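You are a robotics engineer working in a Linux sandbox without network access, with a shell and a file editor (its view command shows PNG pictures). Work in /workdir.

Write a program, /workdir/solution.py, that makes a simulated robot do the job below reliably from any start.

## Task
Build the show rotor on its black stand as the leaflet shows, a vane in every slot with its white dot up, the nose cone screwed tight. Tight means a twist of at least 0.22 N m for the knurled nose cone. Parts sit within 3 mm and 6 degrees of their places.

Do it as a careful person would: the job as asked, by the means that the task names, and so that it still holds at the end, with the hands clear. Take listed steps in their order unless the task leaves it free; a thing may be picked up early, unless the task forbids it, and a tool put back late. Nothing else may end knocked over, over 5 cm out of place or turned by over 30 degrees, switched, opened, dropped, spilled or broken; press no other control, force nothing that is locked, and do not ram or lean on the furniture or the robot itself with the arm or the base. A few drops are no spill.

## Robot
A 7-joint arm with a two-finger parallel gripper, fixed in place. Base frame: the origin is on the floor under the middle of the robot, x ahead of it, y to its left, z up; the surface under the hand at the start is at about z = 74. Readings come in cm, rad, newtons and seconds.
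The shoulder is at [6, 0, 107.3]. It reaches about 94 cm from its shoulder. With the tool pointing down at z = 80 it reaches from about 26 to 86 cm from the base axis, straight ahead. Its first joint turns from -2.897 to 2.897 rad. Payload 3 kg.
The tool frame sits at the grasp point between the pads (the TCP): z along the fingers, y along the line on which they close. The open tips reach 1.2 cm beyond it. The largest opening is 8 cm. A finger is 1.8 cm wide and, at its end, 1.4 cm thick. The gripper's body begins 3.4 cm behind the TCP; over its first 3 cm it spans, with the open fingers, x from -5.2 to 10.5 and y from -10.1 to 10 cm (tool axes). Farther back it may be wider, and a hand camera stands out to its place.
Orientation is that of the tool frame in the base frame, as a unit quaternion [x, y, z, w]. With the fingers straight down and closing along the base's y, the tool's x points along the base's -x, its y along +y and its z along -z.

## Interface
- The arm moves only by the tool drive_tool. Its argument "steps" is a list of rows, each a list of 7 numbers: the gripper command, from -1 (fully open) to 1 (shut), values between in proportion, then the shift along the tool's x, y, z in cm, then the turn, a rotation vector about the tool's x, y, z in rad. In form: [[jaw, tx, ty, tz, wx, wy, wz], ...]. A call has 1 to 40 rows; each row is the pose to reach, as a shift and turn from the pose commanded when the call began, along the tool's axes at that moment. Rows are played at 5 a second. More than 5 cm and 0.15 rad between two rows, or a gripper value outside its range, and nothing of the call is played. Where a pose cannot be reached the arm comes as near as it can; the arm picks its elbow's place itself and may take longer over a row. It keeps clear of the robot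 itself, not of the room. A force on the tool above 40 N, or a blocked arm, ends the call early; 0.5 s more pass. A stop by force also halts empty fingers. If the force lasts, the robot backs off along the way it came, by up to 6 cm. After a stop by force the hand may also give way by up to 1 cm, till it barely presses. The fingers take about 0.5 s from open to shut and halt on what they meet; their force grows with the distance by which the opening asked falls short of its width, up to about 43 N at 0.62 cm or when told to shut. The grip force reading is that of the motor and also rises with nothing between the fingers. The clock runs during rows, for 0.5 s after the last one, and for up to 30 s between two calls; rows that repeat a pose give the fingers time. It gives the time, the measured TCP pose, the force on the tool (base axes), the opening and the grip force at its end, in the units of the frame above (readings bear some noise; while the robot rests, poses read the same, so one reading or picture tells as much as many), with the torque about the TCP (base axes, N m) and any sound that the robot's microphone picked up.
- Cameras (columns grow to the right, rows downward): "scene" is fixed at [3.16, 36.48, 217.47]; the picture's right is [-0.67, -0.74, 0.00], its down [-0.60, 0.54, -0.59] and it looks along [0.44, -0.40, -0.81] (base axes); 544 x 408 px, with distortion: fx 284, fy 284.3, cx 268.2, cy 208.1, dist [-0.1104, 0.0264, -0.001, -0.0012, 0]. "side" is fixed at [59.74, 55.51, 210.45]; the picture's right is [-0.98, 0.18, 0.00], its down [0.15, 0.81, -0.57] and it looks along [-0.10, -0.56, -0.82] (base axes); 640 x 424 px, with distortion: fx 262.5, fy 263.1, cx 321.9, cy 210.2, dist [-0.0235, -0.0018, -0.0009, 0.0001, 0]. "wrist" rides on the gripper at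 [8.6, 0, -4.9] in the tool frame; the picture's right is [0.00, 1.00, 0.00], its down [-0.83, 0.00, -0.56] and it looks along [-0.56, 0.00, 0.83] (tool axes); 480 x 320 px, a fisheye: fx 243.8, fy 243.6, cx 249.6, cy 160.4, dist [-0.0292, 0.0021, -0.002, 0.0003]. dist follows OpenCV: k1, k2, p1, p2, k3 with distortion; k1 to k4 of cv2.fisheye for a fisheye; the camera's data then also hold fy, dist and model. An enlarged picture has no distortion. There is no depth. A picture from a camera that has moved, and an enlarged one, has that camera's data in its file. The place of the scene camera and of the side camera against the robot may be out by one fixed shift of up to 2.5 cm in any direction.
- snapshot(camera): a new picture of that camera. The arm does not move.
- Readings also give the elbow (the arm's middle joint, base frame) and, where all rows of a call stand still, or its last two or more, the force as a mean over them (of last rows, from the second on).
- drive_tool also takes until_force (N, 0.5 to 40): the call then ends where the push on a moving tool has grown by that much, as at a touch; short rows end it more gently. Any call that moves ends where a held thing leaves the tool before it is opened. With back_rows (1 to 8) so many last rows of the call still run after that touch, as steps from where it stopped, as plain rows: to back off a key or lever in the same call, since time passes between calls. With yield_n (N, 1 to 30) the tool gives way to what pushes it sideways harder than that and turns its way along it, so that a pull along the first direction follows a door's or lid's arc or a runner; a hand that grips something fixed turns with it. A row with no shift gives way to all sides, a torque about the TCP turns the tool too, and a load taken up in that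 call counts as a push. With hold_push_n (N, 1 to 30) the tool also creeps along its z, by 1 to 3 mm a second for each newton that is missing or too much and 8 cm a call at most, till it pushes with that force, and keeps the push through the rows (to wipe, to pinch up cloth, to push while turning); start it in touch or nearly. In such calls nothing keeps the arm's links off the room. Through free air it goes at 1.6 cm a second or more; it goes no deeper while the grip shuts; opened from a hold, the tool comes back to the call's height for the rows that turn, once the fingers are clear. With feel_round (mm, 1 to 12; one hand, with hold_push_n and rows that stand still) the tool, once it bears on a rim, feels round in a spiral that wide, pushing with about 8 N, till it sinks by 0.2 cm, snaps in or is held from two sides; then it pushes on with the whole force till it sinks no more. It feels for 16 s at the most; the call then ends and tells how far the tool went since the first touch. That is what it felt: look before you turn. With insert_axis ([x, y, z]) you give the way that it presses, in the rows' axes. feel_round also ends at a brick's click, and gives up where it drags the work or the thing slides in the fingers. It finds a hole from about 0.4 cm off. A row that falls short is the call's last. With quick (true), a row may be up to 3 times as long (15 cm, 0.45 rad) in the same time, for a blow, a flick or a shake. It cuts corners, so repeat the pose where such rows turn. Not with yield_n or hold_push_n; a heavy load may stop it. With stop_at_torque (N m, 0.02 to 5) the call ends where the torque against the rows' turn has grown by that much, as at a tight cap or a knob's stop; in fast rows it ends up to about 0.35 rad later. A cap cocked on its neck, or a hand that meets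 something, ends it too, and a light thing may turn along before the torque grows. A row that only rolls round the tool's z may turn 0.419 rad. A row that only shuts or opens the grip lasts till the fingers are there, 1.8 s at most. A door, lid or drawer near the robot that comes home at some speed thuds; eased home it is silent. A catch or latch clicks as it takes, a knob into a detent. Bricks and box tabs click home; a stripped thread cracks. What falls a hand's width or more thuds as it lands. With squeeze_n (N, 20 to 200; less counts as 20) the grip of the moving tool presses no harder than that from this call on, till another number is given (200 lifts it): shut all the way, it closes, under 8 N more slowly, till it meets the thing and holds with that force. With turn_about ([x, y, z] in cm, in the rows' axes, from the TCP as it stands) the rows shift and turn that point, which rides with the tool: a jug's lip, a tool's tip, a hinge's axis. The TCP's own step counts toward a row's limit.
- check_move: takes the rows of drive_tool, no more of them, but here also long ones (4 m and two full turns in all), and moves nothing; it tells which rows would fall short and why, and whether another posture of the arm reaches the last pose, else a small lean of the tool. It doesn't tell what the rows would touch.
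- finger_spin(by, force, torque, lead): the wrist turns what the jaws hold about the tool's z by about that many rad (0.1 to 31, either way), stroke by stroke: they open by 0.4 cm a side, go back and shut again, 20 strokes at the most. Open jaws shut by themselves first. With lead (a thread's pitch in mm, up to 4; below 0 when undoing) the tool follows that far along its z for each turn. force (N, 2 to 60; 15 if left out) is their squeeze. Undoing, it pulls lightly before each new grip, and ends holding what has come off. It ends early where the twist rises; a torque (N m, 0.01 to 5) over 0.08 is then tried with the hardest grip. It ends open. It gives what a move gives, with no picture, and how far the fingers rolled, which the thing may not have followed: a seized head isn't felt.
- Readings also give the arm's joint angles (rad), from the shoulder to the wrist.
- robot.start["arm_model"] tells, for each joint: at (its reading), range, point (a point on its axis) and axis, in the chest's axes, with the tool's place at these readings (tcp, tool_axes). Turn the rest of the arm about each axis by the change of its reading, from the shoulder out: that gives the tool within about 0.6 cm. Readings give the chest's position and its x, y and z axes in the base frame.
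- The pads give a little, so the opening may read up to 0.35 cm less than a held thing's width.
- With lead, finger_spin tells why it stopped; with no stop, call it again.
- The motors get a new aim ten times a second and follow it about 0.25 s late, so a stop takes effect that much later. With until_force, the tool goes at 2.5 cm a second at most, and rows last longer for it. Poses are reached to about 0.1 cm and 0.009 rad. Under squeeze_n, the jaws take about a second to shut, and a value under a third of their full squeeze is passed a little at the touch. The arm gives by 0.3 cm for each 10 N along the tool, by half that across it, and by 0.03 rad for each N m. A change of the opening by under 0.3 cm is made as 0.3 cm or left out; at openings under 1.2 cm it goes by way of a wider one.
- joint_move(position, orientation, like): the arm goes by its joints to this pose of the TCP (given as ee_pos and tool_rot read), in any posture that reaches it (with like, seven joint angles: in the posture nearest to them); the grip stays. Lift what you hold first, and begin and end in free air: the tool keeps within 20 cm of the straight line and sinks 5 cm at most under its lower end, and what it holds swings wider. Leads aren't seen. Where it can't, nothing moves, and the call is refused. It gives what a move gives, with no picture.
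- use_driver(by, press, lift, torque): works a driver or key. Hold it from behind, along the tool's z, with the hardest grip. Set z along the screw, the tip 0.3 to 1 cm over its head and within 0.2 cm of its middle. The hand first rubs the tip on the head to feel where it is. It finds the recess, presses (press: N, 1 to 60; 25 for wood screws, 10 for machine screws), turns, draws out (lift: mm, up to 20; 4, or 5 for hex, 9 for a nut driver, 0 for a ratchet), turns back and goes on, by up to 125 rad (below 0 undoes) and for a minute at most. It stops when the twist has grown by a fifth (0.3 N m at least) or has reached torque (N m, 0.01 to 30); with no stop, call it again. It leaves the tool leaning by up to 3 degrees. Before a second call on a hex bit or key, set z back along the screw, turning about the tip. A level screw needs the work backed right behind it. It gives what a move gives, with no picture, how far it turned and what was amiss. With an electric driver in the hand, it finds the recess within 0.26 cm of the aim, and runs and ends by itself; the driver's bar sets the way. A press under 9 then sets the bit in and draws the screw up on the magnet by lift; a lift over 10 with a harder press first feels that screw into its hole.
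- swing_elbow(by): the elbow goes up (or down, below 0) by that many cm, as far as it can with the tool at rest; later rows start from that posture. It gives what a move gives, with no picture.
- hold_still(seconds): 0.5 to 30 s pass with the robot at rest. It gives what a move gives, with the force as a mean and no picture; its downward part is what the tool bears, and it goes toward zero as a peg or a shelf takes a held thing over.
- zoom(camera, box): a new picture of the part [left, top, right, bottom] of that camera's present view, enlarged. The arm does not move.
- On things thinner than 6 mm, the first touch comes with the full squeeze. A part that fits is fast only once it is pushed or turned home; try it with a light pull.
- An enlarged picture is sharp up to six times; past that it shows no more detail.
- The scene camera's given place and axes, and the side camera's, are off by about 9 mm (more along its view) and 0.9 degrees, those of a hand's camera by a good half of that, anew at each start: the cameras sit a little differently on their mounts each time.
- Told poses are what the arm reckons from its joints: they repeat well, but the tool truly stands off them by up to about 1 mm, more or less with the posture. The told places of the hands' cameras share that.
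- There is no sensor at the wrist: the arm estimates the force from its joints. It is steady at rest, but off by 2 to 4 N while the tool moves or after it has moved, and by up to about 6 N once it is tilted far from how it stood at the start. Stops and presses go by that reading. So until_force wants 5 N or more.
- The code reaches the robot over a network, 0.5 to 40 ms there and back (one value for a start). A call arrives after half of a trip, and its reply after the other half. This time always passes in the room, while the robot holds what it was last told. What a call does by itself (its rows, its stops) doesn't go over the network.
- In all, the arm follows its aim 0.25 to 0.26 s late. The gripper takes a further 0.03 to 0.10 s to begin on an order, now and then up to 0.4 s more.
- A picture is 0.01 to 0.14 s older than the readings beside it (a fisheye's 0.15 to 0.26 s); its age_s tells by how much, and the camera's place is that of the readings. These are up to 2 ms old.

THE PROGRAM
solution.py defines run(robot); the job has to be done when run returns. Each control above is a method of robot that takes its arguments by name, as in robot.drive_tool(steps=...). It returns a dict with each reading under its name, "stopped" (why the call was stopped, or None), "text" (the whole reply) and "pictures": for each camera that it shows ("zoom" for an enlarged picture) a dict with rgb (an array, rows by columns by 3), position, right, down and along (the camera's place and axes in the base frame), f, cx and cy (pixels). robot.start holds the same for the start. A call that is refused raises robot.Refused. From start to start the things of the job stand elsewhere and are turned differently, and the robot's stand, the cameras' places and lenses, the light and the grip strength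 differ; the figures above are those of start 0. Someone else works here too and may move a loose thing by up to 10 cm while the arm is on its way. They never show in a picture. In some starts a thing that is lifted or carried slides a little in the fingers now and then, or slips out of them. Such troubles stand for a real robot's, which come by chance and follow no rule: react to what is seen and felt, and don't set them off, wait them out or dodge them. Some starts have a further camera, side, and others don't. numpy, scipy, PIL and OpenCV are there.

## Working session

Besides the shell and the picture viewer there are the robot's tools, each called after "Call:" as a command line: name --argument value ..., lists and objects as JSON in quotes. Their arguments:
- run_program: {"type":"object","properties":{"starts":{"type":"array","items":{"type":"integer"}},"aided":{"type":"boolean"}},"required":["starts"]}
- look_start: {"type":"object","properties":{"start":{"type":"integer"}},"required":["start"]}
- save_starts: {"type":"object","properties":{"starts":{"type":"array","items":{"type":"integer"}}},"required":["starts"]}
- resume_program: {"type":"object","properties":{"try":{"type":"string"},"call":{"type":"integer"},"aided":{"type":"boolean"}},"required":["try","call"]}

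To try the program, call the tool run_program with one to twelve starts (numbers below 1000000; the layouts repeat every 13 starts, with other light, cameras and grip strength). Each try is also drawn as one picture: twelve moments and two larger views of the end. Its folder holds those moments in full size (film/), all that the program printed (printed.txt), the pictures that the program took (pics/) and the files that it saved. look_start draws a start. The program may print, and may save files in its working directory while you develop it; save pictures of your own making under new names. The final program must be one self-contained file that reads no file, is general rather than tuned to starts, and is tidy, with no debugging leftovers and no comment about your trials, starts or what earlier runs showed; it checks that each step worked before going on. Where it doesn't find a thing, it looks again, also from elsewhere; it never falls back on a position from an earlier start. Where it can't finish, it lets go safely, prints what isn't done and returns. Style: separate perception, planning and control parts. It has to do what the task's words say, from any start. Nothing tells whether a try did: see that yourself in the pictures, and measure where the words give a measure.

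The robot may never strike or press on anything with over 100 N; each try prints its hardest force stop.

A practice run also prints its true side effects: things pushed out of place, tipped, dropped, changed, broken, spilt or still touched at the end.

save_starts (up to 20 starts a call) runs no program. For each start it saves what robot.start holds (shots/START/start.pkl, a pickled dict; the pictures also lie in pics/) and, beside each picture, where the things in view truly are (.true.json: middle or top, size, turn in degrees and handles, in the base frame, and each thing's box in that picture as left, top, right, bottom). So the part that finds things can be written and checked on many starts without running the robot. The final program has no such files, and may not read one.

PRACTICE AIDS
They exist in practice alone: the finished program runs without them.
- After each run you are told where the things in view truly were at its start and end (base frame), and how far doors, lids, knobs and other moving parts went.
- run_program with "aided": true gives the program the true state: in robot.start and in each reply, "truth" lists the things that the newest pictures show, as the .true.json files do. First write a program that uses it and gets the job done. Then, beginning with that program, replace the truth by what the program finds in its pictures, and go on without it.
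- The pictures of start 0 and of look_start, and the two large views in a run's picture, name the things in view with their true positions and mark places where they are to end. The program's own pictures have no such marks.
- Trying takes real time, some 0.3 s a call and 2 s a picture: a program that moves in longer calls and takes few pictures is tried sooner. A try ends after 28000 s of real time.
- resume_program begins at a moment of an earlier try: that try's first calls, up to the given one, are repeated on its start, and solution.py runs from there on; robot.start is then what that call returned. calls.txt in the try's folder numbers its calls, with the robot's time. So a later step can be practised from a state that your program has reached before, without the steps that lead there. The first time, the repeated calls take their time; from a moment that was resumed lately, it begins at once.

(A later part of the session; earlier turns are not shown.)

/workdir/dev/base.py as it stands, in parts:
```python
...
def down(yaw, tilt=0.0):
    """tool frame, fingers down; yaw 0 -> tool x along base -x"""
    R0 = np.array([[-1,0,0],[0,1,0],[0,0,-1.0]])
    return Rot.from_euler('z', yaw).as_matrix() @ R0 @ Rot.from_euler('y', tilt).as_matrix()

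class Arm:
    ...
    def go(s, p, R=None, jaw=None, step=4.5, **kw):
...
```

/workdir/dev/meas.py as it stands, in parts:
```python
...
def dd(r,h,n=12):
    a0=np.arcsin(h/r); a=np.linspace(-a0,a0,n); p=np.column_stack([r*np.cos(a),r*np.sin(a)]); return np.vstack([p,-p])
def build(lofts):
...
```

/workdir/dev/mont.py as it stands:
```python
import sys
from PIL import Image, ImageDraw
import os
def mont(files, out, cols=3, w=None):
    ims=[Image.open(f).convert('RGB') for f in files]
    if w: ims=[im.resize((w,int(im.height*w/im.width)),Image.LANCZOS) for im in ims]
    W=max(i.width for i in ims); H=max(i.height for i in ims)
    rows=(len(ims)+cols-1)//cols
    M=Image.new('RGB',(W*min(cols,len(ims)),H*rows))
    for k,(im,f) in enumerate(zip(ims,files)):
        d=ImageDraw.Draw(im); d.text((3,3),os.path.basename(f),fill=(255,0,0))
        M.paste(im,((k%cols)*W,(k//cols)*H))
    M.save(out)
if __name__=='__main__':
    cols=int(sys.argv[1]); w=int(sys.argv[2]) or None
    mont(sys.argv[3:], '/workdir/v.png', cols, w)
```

View /workdir/v.png

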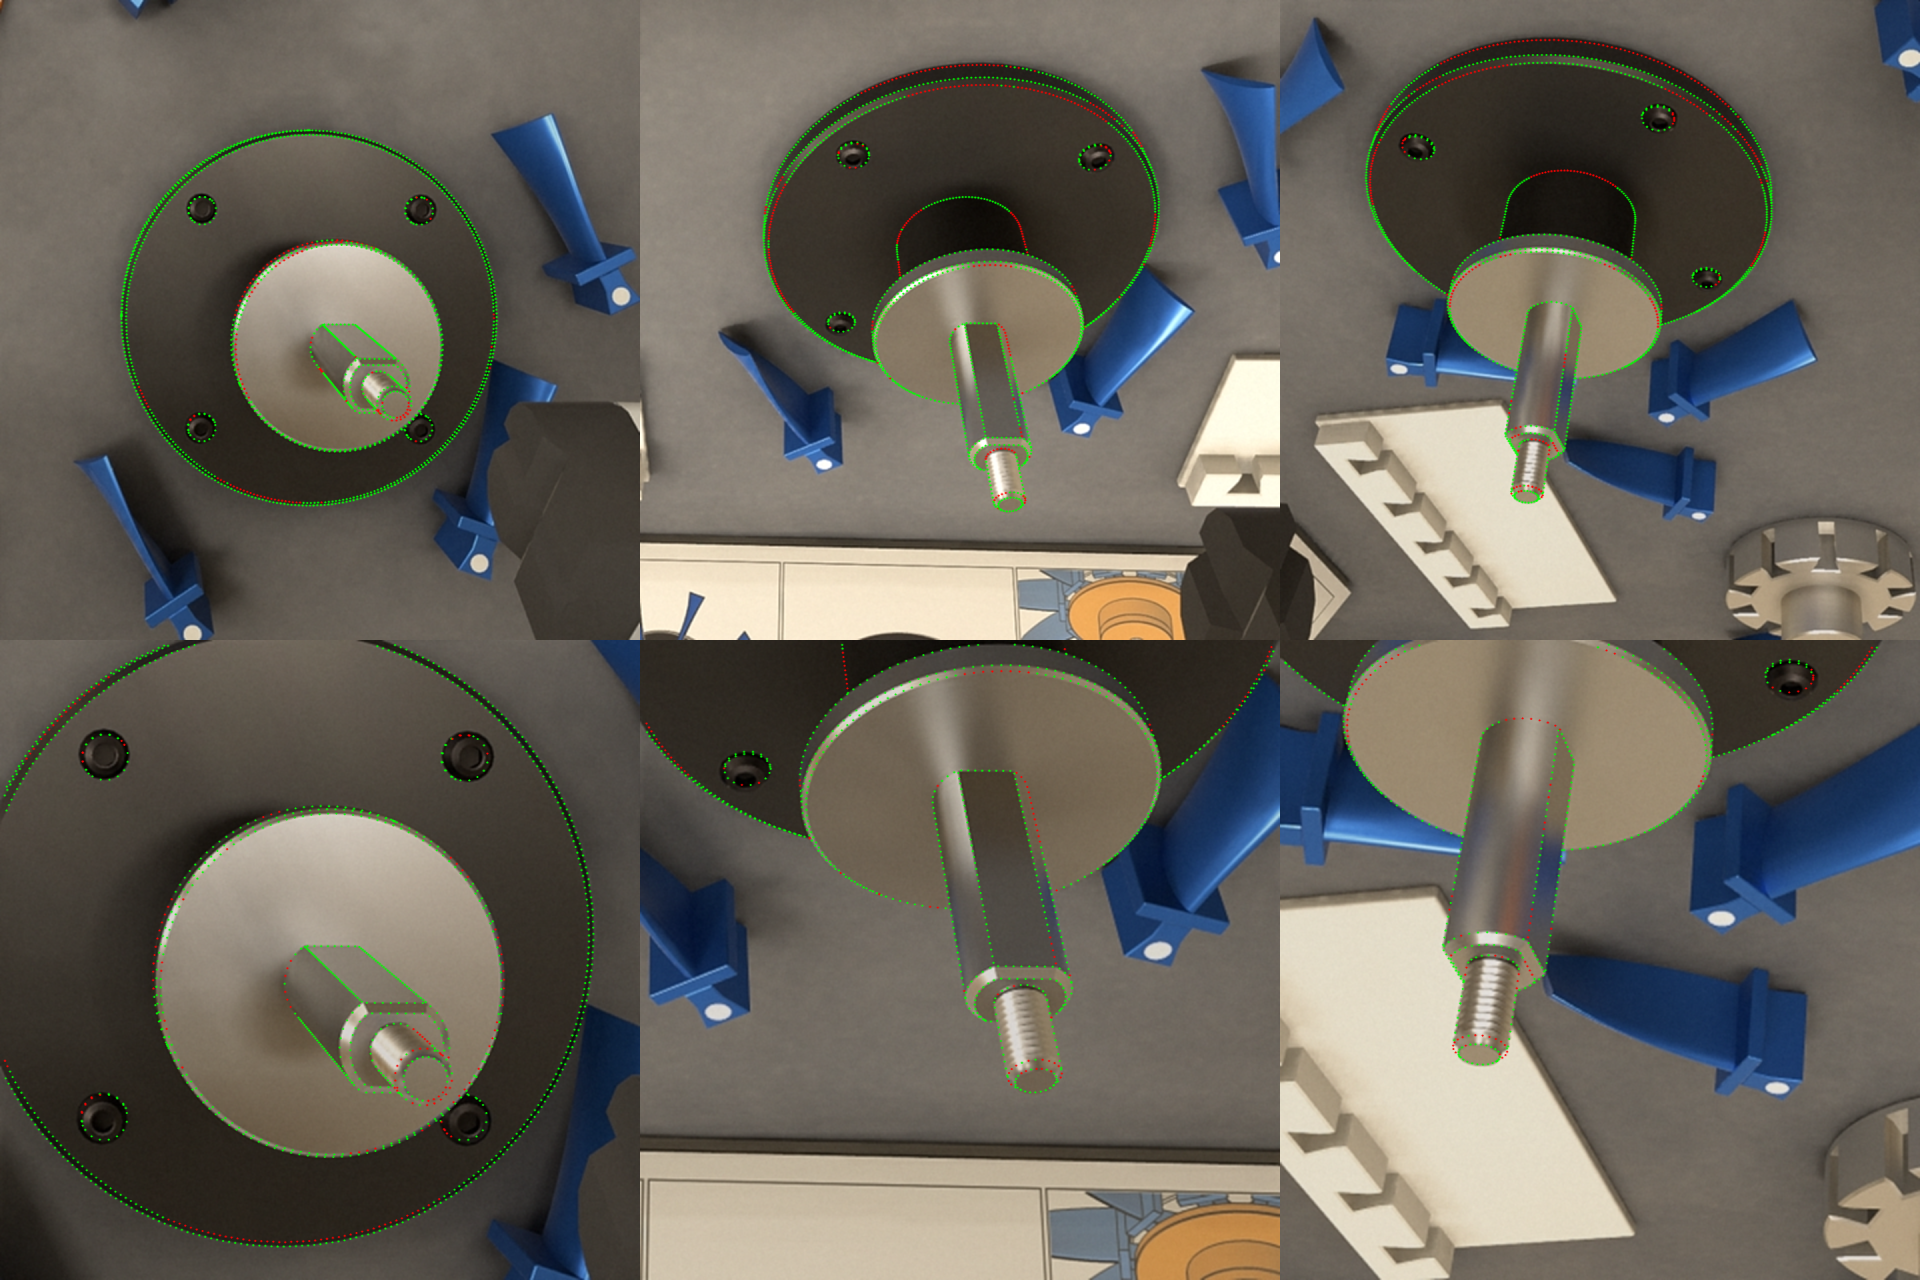

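```bash
cd /workdir
cat > dev/kin.py <<'EOF'
class Kinematics:
    """The arm's geometry from the start readings; every method works on batches of postures."""

    def __init__(self, start):
        model = start["arm_model"]
        chest = pose(np.array(start["chest axes"]).T, start["chest position"])
        self.zero = np.array(model["at"])
        self.low, self.high = np.array(model["range"]).T
        self.points = moved(chest, model["point"])
        self.axes = unit(np.array(model["axis"]) @ chest[:3, :3].T)
        self.tool = chest @ pose(np.array(model["tool_axes"]).T, model["tcp"])
        self.shoulder = self.points[0]

    def forward(self, q):
        """Tool poses, and the points and axes of the joints."""
        total = np.tile(np.eye(4), (len(q), 1, 1))
        points, axes = np.empty((2, len(q), 7, 3))
        for j in range(7):
            points[:, j] = total[:, :3, :3] @ self.points[j] + total[:, :3, 3]
            axes[:, j] = total[:, :3, :3] @ self.axes[j]
            turn = rotation(np.outer(q[:, j] - self.zero[j], self.axes[j]))
            total = total @ pose(turn, self.points[j] - turn @ self.points[j])
        return total @ self.tool, points, axes

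    def solve(self, goals, q, rounds=40, margin=0.06):
        """Postures for tool poses, starting from q, and which of them reach their pose."""
        q = np.array(np.broadcast_to(q, (len(goals), 7)))
        low, high = self.low + margin, self.high - margin
        low[3] = STRETCHED_ELBOW
        for _ in range(rounds + 1):
            q = np.clip(q, low, high)
            tool, points, axes = self.forward(q)
            turn = Rotation.from_matrix(goals[:, :3, :3] @ tool[:, :3, :3].transpose(0, 2, 1)).as_rotvec()
            error = np.hstack([(goals[:, :3, 3] - tool[:, :3, 3]) / 30, turn])
            reached = np.abs(error).max(axis=1) < 1e-3
            if reached.all():
                break
            jacobian = np.concatenate([np.cross(axes, tool[:, None, :3, 3] - points) / 30, axes], axis=2)
            free = np.ones_like(q)
            for _ in range(2):
                used = jacobian * free[..., None]
                gram = used.transpose(0, 2, 1) @ used + 1e-3 * np.eye(6)
                step = (used @ np.linalg.solve(gram, error[..., None]))[..., 0]
                free = free * ~(((q <= low) & (step < 0)) | ((q >= high) & (step > 0)))
            step /= np.maximum(1, np.abs(step).max(axis=1, keepdims=True) / 0.4)
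            q = q + step * ~reached[:, None]
        return q, reached
EOF
cat > dev/geo.py <<'EOF'
import numpy as np, cv2, pickle, time
from scipy.spatial.transform import Rotation
STRETCHED_ELBOW=0.55
def unit(v):
    v=np.asarray(v,float); return v/np.maximum(np.linalg.norm(v,axis=-1,keepdims=True),1e-12)
def rotation(v): return Rotation.from_rotvec(v).as_matrix()
def pose(R=np.eye(3),p=(0,0,0)):
    R,p=np.asarray(R,float),np.asarray(p,float)
    T=np.zeros(np.broadcast_shapes(R.shape[:-2],p.shape[:-1])+(4,4)); T[...,:3,:3]=R; T[...,:3,3]=p; T[...,3,3]=1; return T
def moved(T,P): return np.asarray(P,float)@np.swapaxes(T[...,:3,:3],-1,-2)+T[...,None,:3,3]
EOF
cat dev/base.py dev/geo.py dev/kin.py > solution.py; cat >> solution.py <<'EOF'

def run(robot):
    a=Arm(robot); K=Kinematics(robot.start)
    def q(): return np.array(a.last['joint angles'])
    def show(tag):
        T=K.forward(q()[None])[0][0]; print(tag,'t',a.last['t'],'ee',a.last['ee_pos'],'fk err',np.round(T[:3,3]-a.last['ee_pos'],2),'q',a.last['joint angles'],a.last['stopped'])
    def jm(p,R,seed):
        qq,ok=K.solve(pose(R,p)[None],seed,100); print('want',np.round(qq[0],3),ok)
        a.last=robot.joint_move(position=[float(t) for t in p], orientation=[float(t) for t in Rot.from_matrix(R).as_quat()],like=[float(t) for t in qq[0]]); a.p=np.array(p,float); a.R=R; show('jm')
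    jm([55,16,100],down(0.3,0),[0.3,0,0,2,0,1.4,-0.8])
    o=robot.zoom(camera='wrist',box=[0,0,480,320]); print(list(o), {k:(v if k!='rgb' else v.shape) for k,v in o['pictures']['zoom'].items()})
    o=robot.check_move(steps=[[-1,0,0,5,0,0,0],[-1,-40,0,5,0,0,0],[-1,0,0,5,0,0,3.0]]); print({k:v for k,v in o.items() if k!='pictures'})
    o=robot.check_move(steps=[[-1,0,0,5,0,0,0]]); print({k:v for k,v in o.items() if k!='pictures'})
    # small steps
    for d in (0.0,0.02,0.02,0.05,-0.02,-0.02,-0.05,0.1,-0.1):
        p0=np.array(a.last['ee_pos']); a.go(a.p+[d,d,0]); print(d,np.round(np.array(a.last['ee_pos'])-p0,2),np.round(np.array(a.last['ee_pos'])-a.p,2),a.last['t'])
    a.go(a.p+[0,0,-3]); show('down'); a.last=robot.hold_still(seconds=1); show('held');a.last=robot.hold_still(seconds=1); show('held')
    # joint 7 dead zone with swung elbow
    jm([55,16,100],down(0.3+np.pi,0.3),[0.9,0.2,-0.7,2,0,1.4,2.0]); a.go(a.p+[0,0,-8]); show('down'); a.go(a.p+[0,0,8]); show('up')
    jm([55,16,100],down(0.3+2.9,0.3),[-0.3,0.2,0.7,2,0,1.4,-3.5]); a.go(a.p+[0,0,-8]); show('down'); a.go(a.p+[0,0,8]); show('up')
    # reach limit
    b=np.arctan2(62,55); e=np.array([np.cos(b),np.sin(b),0])
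    R=down(b+np.pi,0.7); jm(np.array([6,0,92])+e*76,R,[b,0.6,0,1.3,0,1.7,2])
    for r in (84,86,87,88,88.5,89,89.5,90):
        p=np.array([6,0,77.5])+e*r; qq,ok=K.solve(pose(R,p)[None],q(),100)
        o=robot.check_move(steps=[[-1,*[float(t) for t in R.T@(p-a.p)],0,0,0]]); print(r,ok,np.round(qq[0],2),o['text'])
    for r in (84,87,88,88.5,89,89.5):
        a.go(np.array([6,0,77.5])+e*r,R); show(r); print(np.round(np.array(a.last['ee_pos'])-(np.array([6,0,77.5])+e*r),2),a.last['force'],a.last['tool_rot'])
    a.go(np.array([6,0,92])+e*76,R); show('back')
EOF
```

```text
(no output)
```

Call:
run_program --starts '[13]'

```text
start 13: the program ran to its end; ended at 36 s after 38 calls; force stops 0; side effects: none; picture: runs/006_start13/film.png
truly, at the start (base frame, cm): slotted rotor disc middle [52.8, 42.8, 76.1], turned 79.0 degrees; locking plate middle [46.1, 1.4, 75.0], turned 176.0 degrees; rotor vane middle [55.4, 51.0, 75.2], turned -1.0 degrees; rotor vane middle [76.4, 50.8, 75.2], turned -6.0 degrees; rotor vane middle [62.2, 22.0, 75.2], turned 161.0 degrees; rotor vane middle [59.0, 31.3, 75.2], turned -36.0 degrees; rotor vane middle [34.6, 23.0, 75.2], turned 130.0 degrees; rotor vane middle [54.0, 24.2, 75.2], turned -154.0 degrees; rotor vane middle [64.8, 10.5, 75.2], turned -146.0 degrees; rotor vane middle [58.3, -12.2, 75.2], turned -147.0 degrees; rotor vane middle [56.4, -4.0, 75.2], turned -26.0 degrees; rotor vane middle [45.0, 12.2, 75.2], turned 133.0 degrees; knurled nose cone middle [87.6, -8.5, 76.1], turned 45.0 degrees; vane holder middle [67.4, -4.0, 74.7], turned -90.0 degrees
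truly, at the end (base frame, cm): slotted rotor disc middle [52.8, 42.8, 76.1], turned 79.0 degrees; locking plate middle [46.1, 1.4, 75.0], turned 176.0 degrees; rotor vane middle [55.4, 51.0, 75.2], turned -1.0 degrees; rotor vane middle [76.4, 50.8, 75.2], turned -6.0 degrees; rotor vane middle [62.2, 22.0, 75.2], turned 161.0 degrees; rotor vane middle [59.0, 31.3, 75.2], turned -36.0 degrees; rotor vane middle [34.6, 23.0, 75.2], turned 130.0 degrees; rotor vane middle [54.0, 24.2, 75.2], turned -154.0 degrees; rotor vane middle [64.8, 10.5, 75.2], turned -146.0 degrees; rotor vane middle [58.3, -12.2, 75.2], turned -147.0 degrees; rotor vane middle [56.4, -4.0, 75.2], turned -26.0 degrees; rotor vane middle [45.0, 12.2, 75.2], turned 133.0 degrees; knurled nose cone middle [87.6, -8.5, 76.1], turned 45.0 degrees; vane holder middle [67.4, 36.0, 74.7], turned -90.0 degrees
  1.46  1.    0.86  1.48 -0.48  0.82] would fall short: row 1 (row 1: joint 5, 6 at its end (1 is at the shoulder); short by 15.6 cm and 0.0 rad; another posture of the arm reaches the last pose)
88 [False] [ 0.56  1.52  1.09  0.84  1.48 -0.49  0.71] would fall short: row 1 (row 1: joint 5, 6 at its end (1 is at the shoulder); short by 16.6 cm and 0.0 rad; another posture of the arm reaches the last pose)
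88.5 [False] [ 0.56  1.53  1.1   0.84  1.48 -0.49  0.69] would fall short: row 1 (row 1: joint 6 at its end (1 is at the shoulder); short by 17.2 cm and 0.0 rad; another posture of the arm reaches the last pose)
89 [False] [ 0.57  1.53  1.11  0.84  1.48 -0.49  0.68] would fall short: row 1 (row 1: joint 6 at its end (1 is at the shoulder); short by 17.7 cm and 0.0 rad; another posture of the arm reaches the last pose)
89.5 [False] [ 0.57  1.53  1.12  0.84  1.48 -0.49  0.67] would fall short: row 1 (row 1: joint 6 at its end (1 is at the shoulder); short by 18.0 cm and 0.0 rad; no clear posture reaches the last pose from here)
90 [False] [ 0.57  1.54  1.12  0.84  1.48 -0.48  0.67] would fall short: row 1 (row 1: joint 5, 6 at its end (1 is at the shoulder); short by 18.2 cm and 0.0 rad; no clear posture reaches the last pose from here)
84 t 31.1 ee [57.54, 58.2, 88.72] fk err [ 0.01 -0.02 -0.05] q [0.784, 1.121, 0.197, 0.763, 2.861, -0.576, 0.141] None
[-4.2  -4.64 11.22] [0.0, 0.6, -1.9] [0.857, 0.385, 0.313, -0.141]
87 t 31.8 ee [57.62, 58.25, 88.78] fk err [ 0.01  0.02 -0.08] q [0.782, 1.117, 0.199, 0.771, 2.859, -0.565, 0.143] None
[-6.11 -6.83 11.28] [-0.8, 0.7, -1.8] [0.856, 0.385, 0.314, -0.143]
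88 t 32.5 ee [57.67, 58.34, 88.85] fk err [0.   0.01 0.01] q [0.782, 1.127, 0.204, 0.749, 2.857, -0.578, 0.14] None
[-6.73 -7.49 11.35] [-0.6, 1.2, -2.4] [0.856, 0.385, 0.314, -0.143]
88.5 t 33.2 ee [57.7, 58.42, 88.95] fk err [ 0.04  0.01 -0.01] q [0.782, 1.136, 0.208, 0.731, 2.855, -0.586, 0.138] None
[-7.03 -7.78 11.45] [-0.7, 0.7, -2.3] [0.856, 0.385, 0.314, -0.143]
89 t 33.9 ee [57.7, 58.49, 89.03] fk err [ 0.1  -0.03  0.11] q [0.787, 1.122, 0.197, 0.752, 2.852, -0.571, 0.148] None
[-7.36 -8.09 11.53] [-0.9, 0.5, -1.8] [0.855, 0.385, 0.319, -0.141]
89.5 t 34.6 ee [57.74, 58.56, 89.1] fk err [ 0.08 -0.03  0.04] q [0.787, 1.134, 0.202, 0.73, 2.85, -0.583, 0.145] None
[-7.65 -8.39 11.6 ] [-0.8, 0.7, -2.3] [0.855, 0.385, 0.318, -0.142]
back t 36.3 ee [48.61, 48.27, 103.46] fk err [ 0.03 -0.   -0.07] q [0.524, 0.396, 0.482, 1.676, 2.597, -0.438, 0.478] None
```

```bash
cd /workdir; head -c 5200 runs/006_start13/printed.txt
```

```text
want [ 0.302 -0.009  0.014  2.275  0.     0.875  0.015] [ True]
jm t 2.0 ee [55.03, 15.89, 100.03] fk err [ 0.02 -0.04  0.03] q [0.197, -0.012, 0.115, 2.278, 0.005, 0.871, 0.01] None
['stopped', 'text', '0.46 times; it has an f, cx and cy of its own', 'pictures'] {'position': array([ 46.83,  13.25, 104.87]), 'right': array([-0.296 ,  0.9551,  0.003 ]), 'down': array([0.788 , 0.2424, 0.566 ]), 'along': array([ 0.5398,  0.17  , -0.8244]), 'f': 111.9, 'cx': 239.8, 'cy': 239.8, 'age_s': 0.169, 'rgb': (480, 480, 3)}
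{'stopped': None, 'text': 'would fall short: row 2, 3 (row 2: the arm is stretched; short by 11.3 cm and 0.0 rad; another posture of the arm reaches the last pose)', 'would fall short': 'row 2, 3 (row 2: the arm is stretched; short by 11.3 cm and 0.0 rad; another posture of the arm reaches the last pose)'}
{'stopped': None, 'text': 'every row is in reach', 'every row is in reach': ''}
0.0 [-0.01  0.11 -0.02] [0.02 0.   0.01] 3.5
0.02 [ 0.   -0.01  0.  ] [ 0.   -0.03  0.01] 4.2
0.02 [ 0.02  0.09 -0.02] [-0.    0.04 -0.01] 4.9
0.05 [-0.01 -0.01  0.01] [-0.06 -0.02  0.  ] 5.6
-0.02 [0.   0.01 0.  ] [-0.04  0.01  0.  ] 6.3
-0.02 [ 0.   -0.01 -0.01] [-0.02  0.02 -0.01] 7.0
-0.05 [-0.04 -0.07  0.  ] [-0.01  0.   -0.01] 7.7
0.1 [0.1  0.12 0.01] [-0.01  0.02  0.  ] 8.4
-0.1 [-0.12 -0.12 -0.01] [-0.03  0.   -0.01] 9.2
down t 9.8 ee [55.04, 16.0, 97.03] fk err [ 0.05 -0.06  0.02] q [0.197, 0.038, 0.117, 2.304, -0.003, 0.796, 0.017] None
held t 11.3 ee [55.03, 15.99, 97.0] fk err [ 0.02 -0.06 -0.02] q [0.197, 0.038, 0.117, 2.306, -0.003, 0.794, 0.017] None
held t 12.9 ee [55.03, 15.99, 97.0] fk err [ 0.02 -0.06 -0.02] q [0.197, 0.038, 0.117, 2.306, -0.003, 0.794, 0.017] None
want [ 1.913  1.439 -1.762  2.369  1.646  1.425  2.017] [False]
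jm t 17.3 ee [55.02, 16.0, 100.02] fk err [ 0.02 -0.01 -0.04] q [-1.279, 1.143, 1.756, 2.379, -1.375, 1.183, -2.276] None
down t 18.2 ee [55.0, 16.04, 91.95] fk err [-0.02 -0.01 -0.01] q [-1.223, 1.164, 1.557, 2.407, -1.552, 1.075, -2.203] None
up t 19.1 ee [55.0, 16.01, 99.99] fk err [-0.   -0.03 -0.03] q [-1.281, 1.14, 1.756, 2.381, -1.374, 1.18, -2.276] None
want [-0.421 -0.146  0.755  2.492  0.037  0.467 -2.887] [ True]
jm t 22.1 ee [54.96, 16.03, 100.0] fk err [-0.   -0.01 -0.03] q [-0.38, -0.141, 0.714, 2.494, 0.023, 0.464, -2.882] None
down t 23.0 ee [55.03, 16.04, 92.04] fk err [-0.   -0.01 -0.01] q [-0.419, 0.103, 0.695, 2.512, -0.473, 0.284, -2.505] None
up t 23.9 ee [54.95, 16.03, 99.99] fk err [ 0.    0.   -0.02] q [-0.412, -0.145, 0.747, 2.494, 0.04, 0.464, -2.894] None
want [ 1.436  0.698 -0.55   1.671  1.43   0.167  2.017] [False]
jm t 29.4 ee [56.41, 56.87, 92.0] fk err [ 0.05 -0.04 -0.05] q [0.614, 0.988, 0.557, 1.044, 2.328, -0.574, 0.49] None
84 [False] [ 0.54  1.46  1.    0.87  1.46 -0.51  0.83] would fall short: row 1 (row 1: joint 5, 6 at its end (1 is at the shoulder); short by 12.8 cm and 0.0 rad; another posture of the arm reaches the last pose)
86 [False] [ 0.54  1.46  1.01  0.87  1.46 -0.49  0.83] would fall short: row 1 (row 1: joint 5, 6 at its end (1 is at the shoulder); short by 14.9 cm and 0.0 rad; another posture of the arm reaches the last pose)
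87 [False] [ 0.54  1.46  1.    0.86  1.48 -0.48  0.82] would fall short: row 1 (row 1: joint 5, 6 at its end (1 is at the shoulder); short by 15.6 cm and 0.0 rad; another posture of the arm reaches the last pose)
88 [False] [ 0.56  1.52  1.09  0.84  1.48 -0.49  0.71] would fall short: row 1 (row 1: joint 5, 6 at its end (1 is at the shoulder); short by 16.6 cm and 0.0 rad; another posture of the arm reaches the last pose)
88.5 [False] [ 0.56  1.53  1.1   0.84  1.48 -0.49  0.69] would fall short: row 1 (row 1: joint 6 at its end (1 is at the shoulder); short by 17.2 cm and 0.0 rad; another posture of the arm reaches the last pose)
89 [False] [ 0.57  1.53  1.11  0.84  1.48 -0.49  0.68] would fall short: row 1 (row 1: joint 6 at its end (1 is at the shoulder); short by 17.7 cm and 0.0 rad; another posture of the arm reaches the last pose)
89.5 [False] [ 0.57  1.53  1.12  0.84  1.48 -0.49  0.67] would fall short: row 1 (row 1: joint 6 at its end (1 is at the shoulder); short by 18.0 cm and 0.0 rad; no clear posture reaches the last pose from here)
90 [False] [ 0.57  1.54  1.12  0.84  1.48 -0.48  0.67] would fall short: row 1 (row 1: joint 5, 6 at its end (1 is at the shoulder); short by 18.2 cm and 0.0 rad; no clear posture reaches the last pose from here)
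84 t 31.1 ee [57.54, 58.2, 88.72] fk err [ 0.01 -0.02 -0.05] q [0.784, 1.121, 0.197, 0.763, 2.861, -0.576, 0.141] None
[-4.2  -4.64 11.22] [0.0, 0.6, -1.9] [0.857, 0.385, 0.313, -0.141]
87 t 31.8 ee [57.62, 58.25, 88.78] fk err [ 0.01  0.02 -0.08] q [0.782, 1.117, 0.199, 0.771, 2.859, -0.565, 0.143] None
[-6.11 -6.83 11.28] [-0.8, 0.7, -1.8] [0.856, 0.385, 0.314, -0.143]
88 t 32.5 ee [57.67, 58.34, 88.85] fk err [0.   0.01 0.01] q [0.782, 1.127, 0.204, 0.749, 2.857, -0.578, 0.14] None
[-6.73 -7.49 11.35] [-0.6, 1.2, -2.4] [0.856, 0.385, 0.314, -0.143]
88.5 t 33.2 ee [57.7, 58.42, 88.95] fk err [ 0.04  0.01 -0.01] q [0.782, 1.136, 0.208, 0.731, 2.855, -0.586, 0.138] None
[-7.03 -7.78 11.45] [-0.7, 0.7, -2.3] [0.856, 0.385, 0.314, -0.143]
89 t 33.9 ee [
```

```bash
cd /workdir; mkdir -p src
cat > src/p1_geometry.py <<'EOF'
"""Builds the show rotor: disc onto the stand, ten vanes into the disc, locking plate, nose cone.

Lengths are in cm, angles in rad, poses are 4 x 4 matrices in the base frame. The parts of this file:
geometry, part models, perception (hand camera only), planning, control, and the job itself.
"""
from dataclasses import dataclass, field

import cv2
import numpy as np
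from scipy import ndimage
from scipy.optimize import least_squares
from scipy.spatial.transform import Rotation

# ======================================================================================================
# Geometry
# ======================================================================================================

X, Y, Z = np.eye(3)


def unit(v):
    v = np.asarray(v, float)
    return v / np.maximum(np.linalg.norm(v, axis=-1, keepdims=True), 1e-12)


def rotation(vector):
    return Rotation.from_rotvec(vector).as_matrix()


def pose(turn=np.eye(3), place=(0, 0, 0)):
    turn, place = np.asarray(turn, float), np.asarray(place, float)
    result = np.zeros(np.broadcast_shapes(turn.shape[:-2], place.shape[:-1]) + (4, 4))
    result[..., :3, :3], result[..., :3, 3], result[..., 3, 3] = turn, place, 1
    return result


def shift(vector):
    return pose(place=vector)


def spin(axis, angle):
    return pose(rotation(np.multiply.outer(angle, axis)))


def inverse(transform):
    return np.linalg.inv(transform)


def moved(transform, points):
    """Points (n, 3) under one transform, or under each of a batch."""
    return np.asarray(points, float) @ np.swapaxes(transform[..., :3, :3], -1, -2) + transform[..., None, :3, 3]


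def point_of(transform, point):
    return moved(transform, [point])[..., 0, :]


def from_twist(twist):
    return pose(rotation(twist[3:]), twist[:3])


def difference(goal, now):
    """Shift and rotation vector, along the base axes, that take one pose to another."""
    turn = Rotation.from_matrix(goal[..., :3, :3] @ np.swapaxes(now[..., :3, :3], -1, -2)).as_rotvec()
    return np.concatenate([goal[..., :3, 3] - now[..., :3, 3], turn], axis=-1)


def nudged(transform, twist):
    """The pose shifted, and turned about its own origin, along the base axes."""
    return pose(rotation(twist[..., 3:]) @ transform[:3, :3], transform[:3, 3] + twist[..., :3])


def apart(a, b):
    """Distance and angle between two poses."""
    gap = difference(a, b)
    return np.linalg.norm(gap[..., :3], axis=-1), np.linalg.norm(gap[..., 3:], axis=-1)


def between(a, b, fractions):
    return nudged(a, np.outer(fractions, difference(b, a)))


def heading(vector):
    return np.arctan2(vector[..., 1], vector[..., 0])


def level(angle):
    """The horizontal unit vector at this heading."""
    return np.stack([np.cos(angle), np.sin(angle), np.zeros_like(angle)], axis=-1)


def upright(place, yaw=0.0):
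    return shift(place) @ spin(Z, yaw)


def lean_of(transform):
    """Angle between a pose's z axis and the vertical."""
    return np.arccos(np.clip(transform[..., 2, 2], -1, 1))


def fingers_down(yaw, pitch=0.0):
    """Tool pose at the origin with the hand camera on the side `yaw`; a positive pitch raises the camera."""
    return spin(Z, yaw) @ spin(X, np.pi) @ spin(Y, pitch)


def spread(*axes):
    """All combinations of the given values, one flat array for each."""
    return [a.ravel() for a in np.meshgrid(*axes, indexing="ij")]


EOF
cat > src/p5_control.py <<'EOF'
# ======================================================================================================
# Control
# ======================================================================================================

OPEN = 8.0


class Arm:
    """The robot's calls in terms of poses. `tool` is the pose as read, `aim` the pose as commanded."""

    def __init__(self, robot):
        self.robot = robot
        self.jaw = -1.0
        self._read(robot.start)
        self.aim = self.tool

    def _read(self, reply):
        self.reply = reply
        self.tool = pose(Rotation.from_quat(reply["tool_rot"]).as_matrix(), reply["ee_pos"])
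        self.joints = np.array(reply["joint angles"])
        self.width = reply["width"]
        self.force = np.array(reply["force"])

    def _settle(self, goal):
        """Whether the last call ended at its goal; if not, the aim is taken from the readings."""
        distance, angle = apart(goal, self.tool)
        arrived = not self.reply["stopped"] and distance < 0.35 and angle < 0.03
        self.aim = goal if arrived else self.tool
        return arrived

    def _rows(self, goals, step):
        rows, last = [], np.zeros(6)
        for goal in goals:
            twist = difference(inverse(self.aim) @ goal, np.eye(4))
            change = twist - last
            count = int(max(np.linalg.norm(change[:3]) / step, np.linalg.norm(change[3:]) / min(0.14, step / 8))) + 1
            rows += [[self.jaw, *(last + change * k / count).tolist()] for k in range(1, count + 1)]
            last = twist
        return rows

    def line(self, *goals, step=4.0, **options):
        """Goes straight through the poses, by at most `step` a row, and rests at the last."""
        rows = self._rows(goals, step)
        while len(rows) > 38:
            step *= 1.2
            rows = self._rows(goals, step)
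        self._read(self.robot.drive_tool(steps=rows + rows[-1:], **options))
        return self._settle(goals[-1])

    def can_follow(self, *goals):
        steps = [[self.jaw, *difference(inverse(self.aim) @ goal, np.eye(4)).tolist()] for goal in goals]
        return "would fall short" not in self.robot.check_move(steps=steps)

    def swing(self, goal, joints):
        """Goes by the joints to a pose, in the posture nearest to the given one."""
        try:
            self._read(self.robot.joint_move(position=goal[:3, 3].tolist(), like=joints.tolist(),
                                             orientation=Rotation.from_matrix(goal[:3, :3]).as_quat().tolist()))
        except self.robot.Refused:
            return False
        return self._settle(goal)

    def jaws(self, width, **options):
        self.jaw = float(np.clip(1 - 2 * width / OPEN, -1, 1))
        self._read(self.robot.drive_tool(steps=[[self.jaw, 0, 0, 0, 0, 0, 0]] * 3, **options))

    def enlarge(self, box):
        return self.robot.zoom(camera="wrist", box=box)["pictures"]["zoom"]


EOF
cat > dev/tail_survey.py <<'EOF'
import pickle
STRETCHED_ELBOW=0.55
def run(robot):
    a=Arm(robot); K=Kinematics(robot.start); log=[]; truth={}
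    def shot(tag,box):
        o=robot.zoom(camera='wrist',box=box); log.append(dict(tag=tag,pic=o['pictures']['zoom'],tool=a.tool,width=a.width))
        for t in o.get('truth',[]): truth[(t['name'],tuple(t['centre']))]=t
    def go(T):
        b=heading(T[:3,3]-K.shoulder); q7=(heading(T[:3,0])-b)%(2*np.pi)-np.pi
        q,ok=K.solve(T[None],[b,0,0,1.8,0,1.2,q7],100); r=a.swing(T,q[0]); a.line(T); print(ok,r,a.joints)
    V=np.array([t['centre'] for t in robot.start['truth'] if t['name']=='rotor vane']); b=heading(np.median(V,0)-K.shoulder)
    b0=heading(a.tool[:3,3]-K.shoulder)
    go(shift(K.shoulder*[1,1,0]+level(b0)*45+Z*120)@fingers_down(b0+np.pi,0.2)); shot('first',[70,0,430,215])
    for side in (-30,0,30):
        go(shift(K.shoulder*[1,1,0]+level(b)*44+level(b+np.pi/2)*side+Z*120)@fingers_down(b+np.pi,0.1))
        shot('s',[50,0,265,215]); shot('s',[235,0,450,215])
    pickle.dump(dict(log=log,truth=list(truth.values()),start={k:v for k,v in robot.start.items()}),open('log.pkl','wb'))
EOF
cat src/p1_geometry.py dev/kin.py src/p5_control.py dev/tail_survey.py > solution.py
```

```text
(no output)
```

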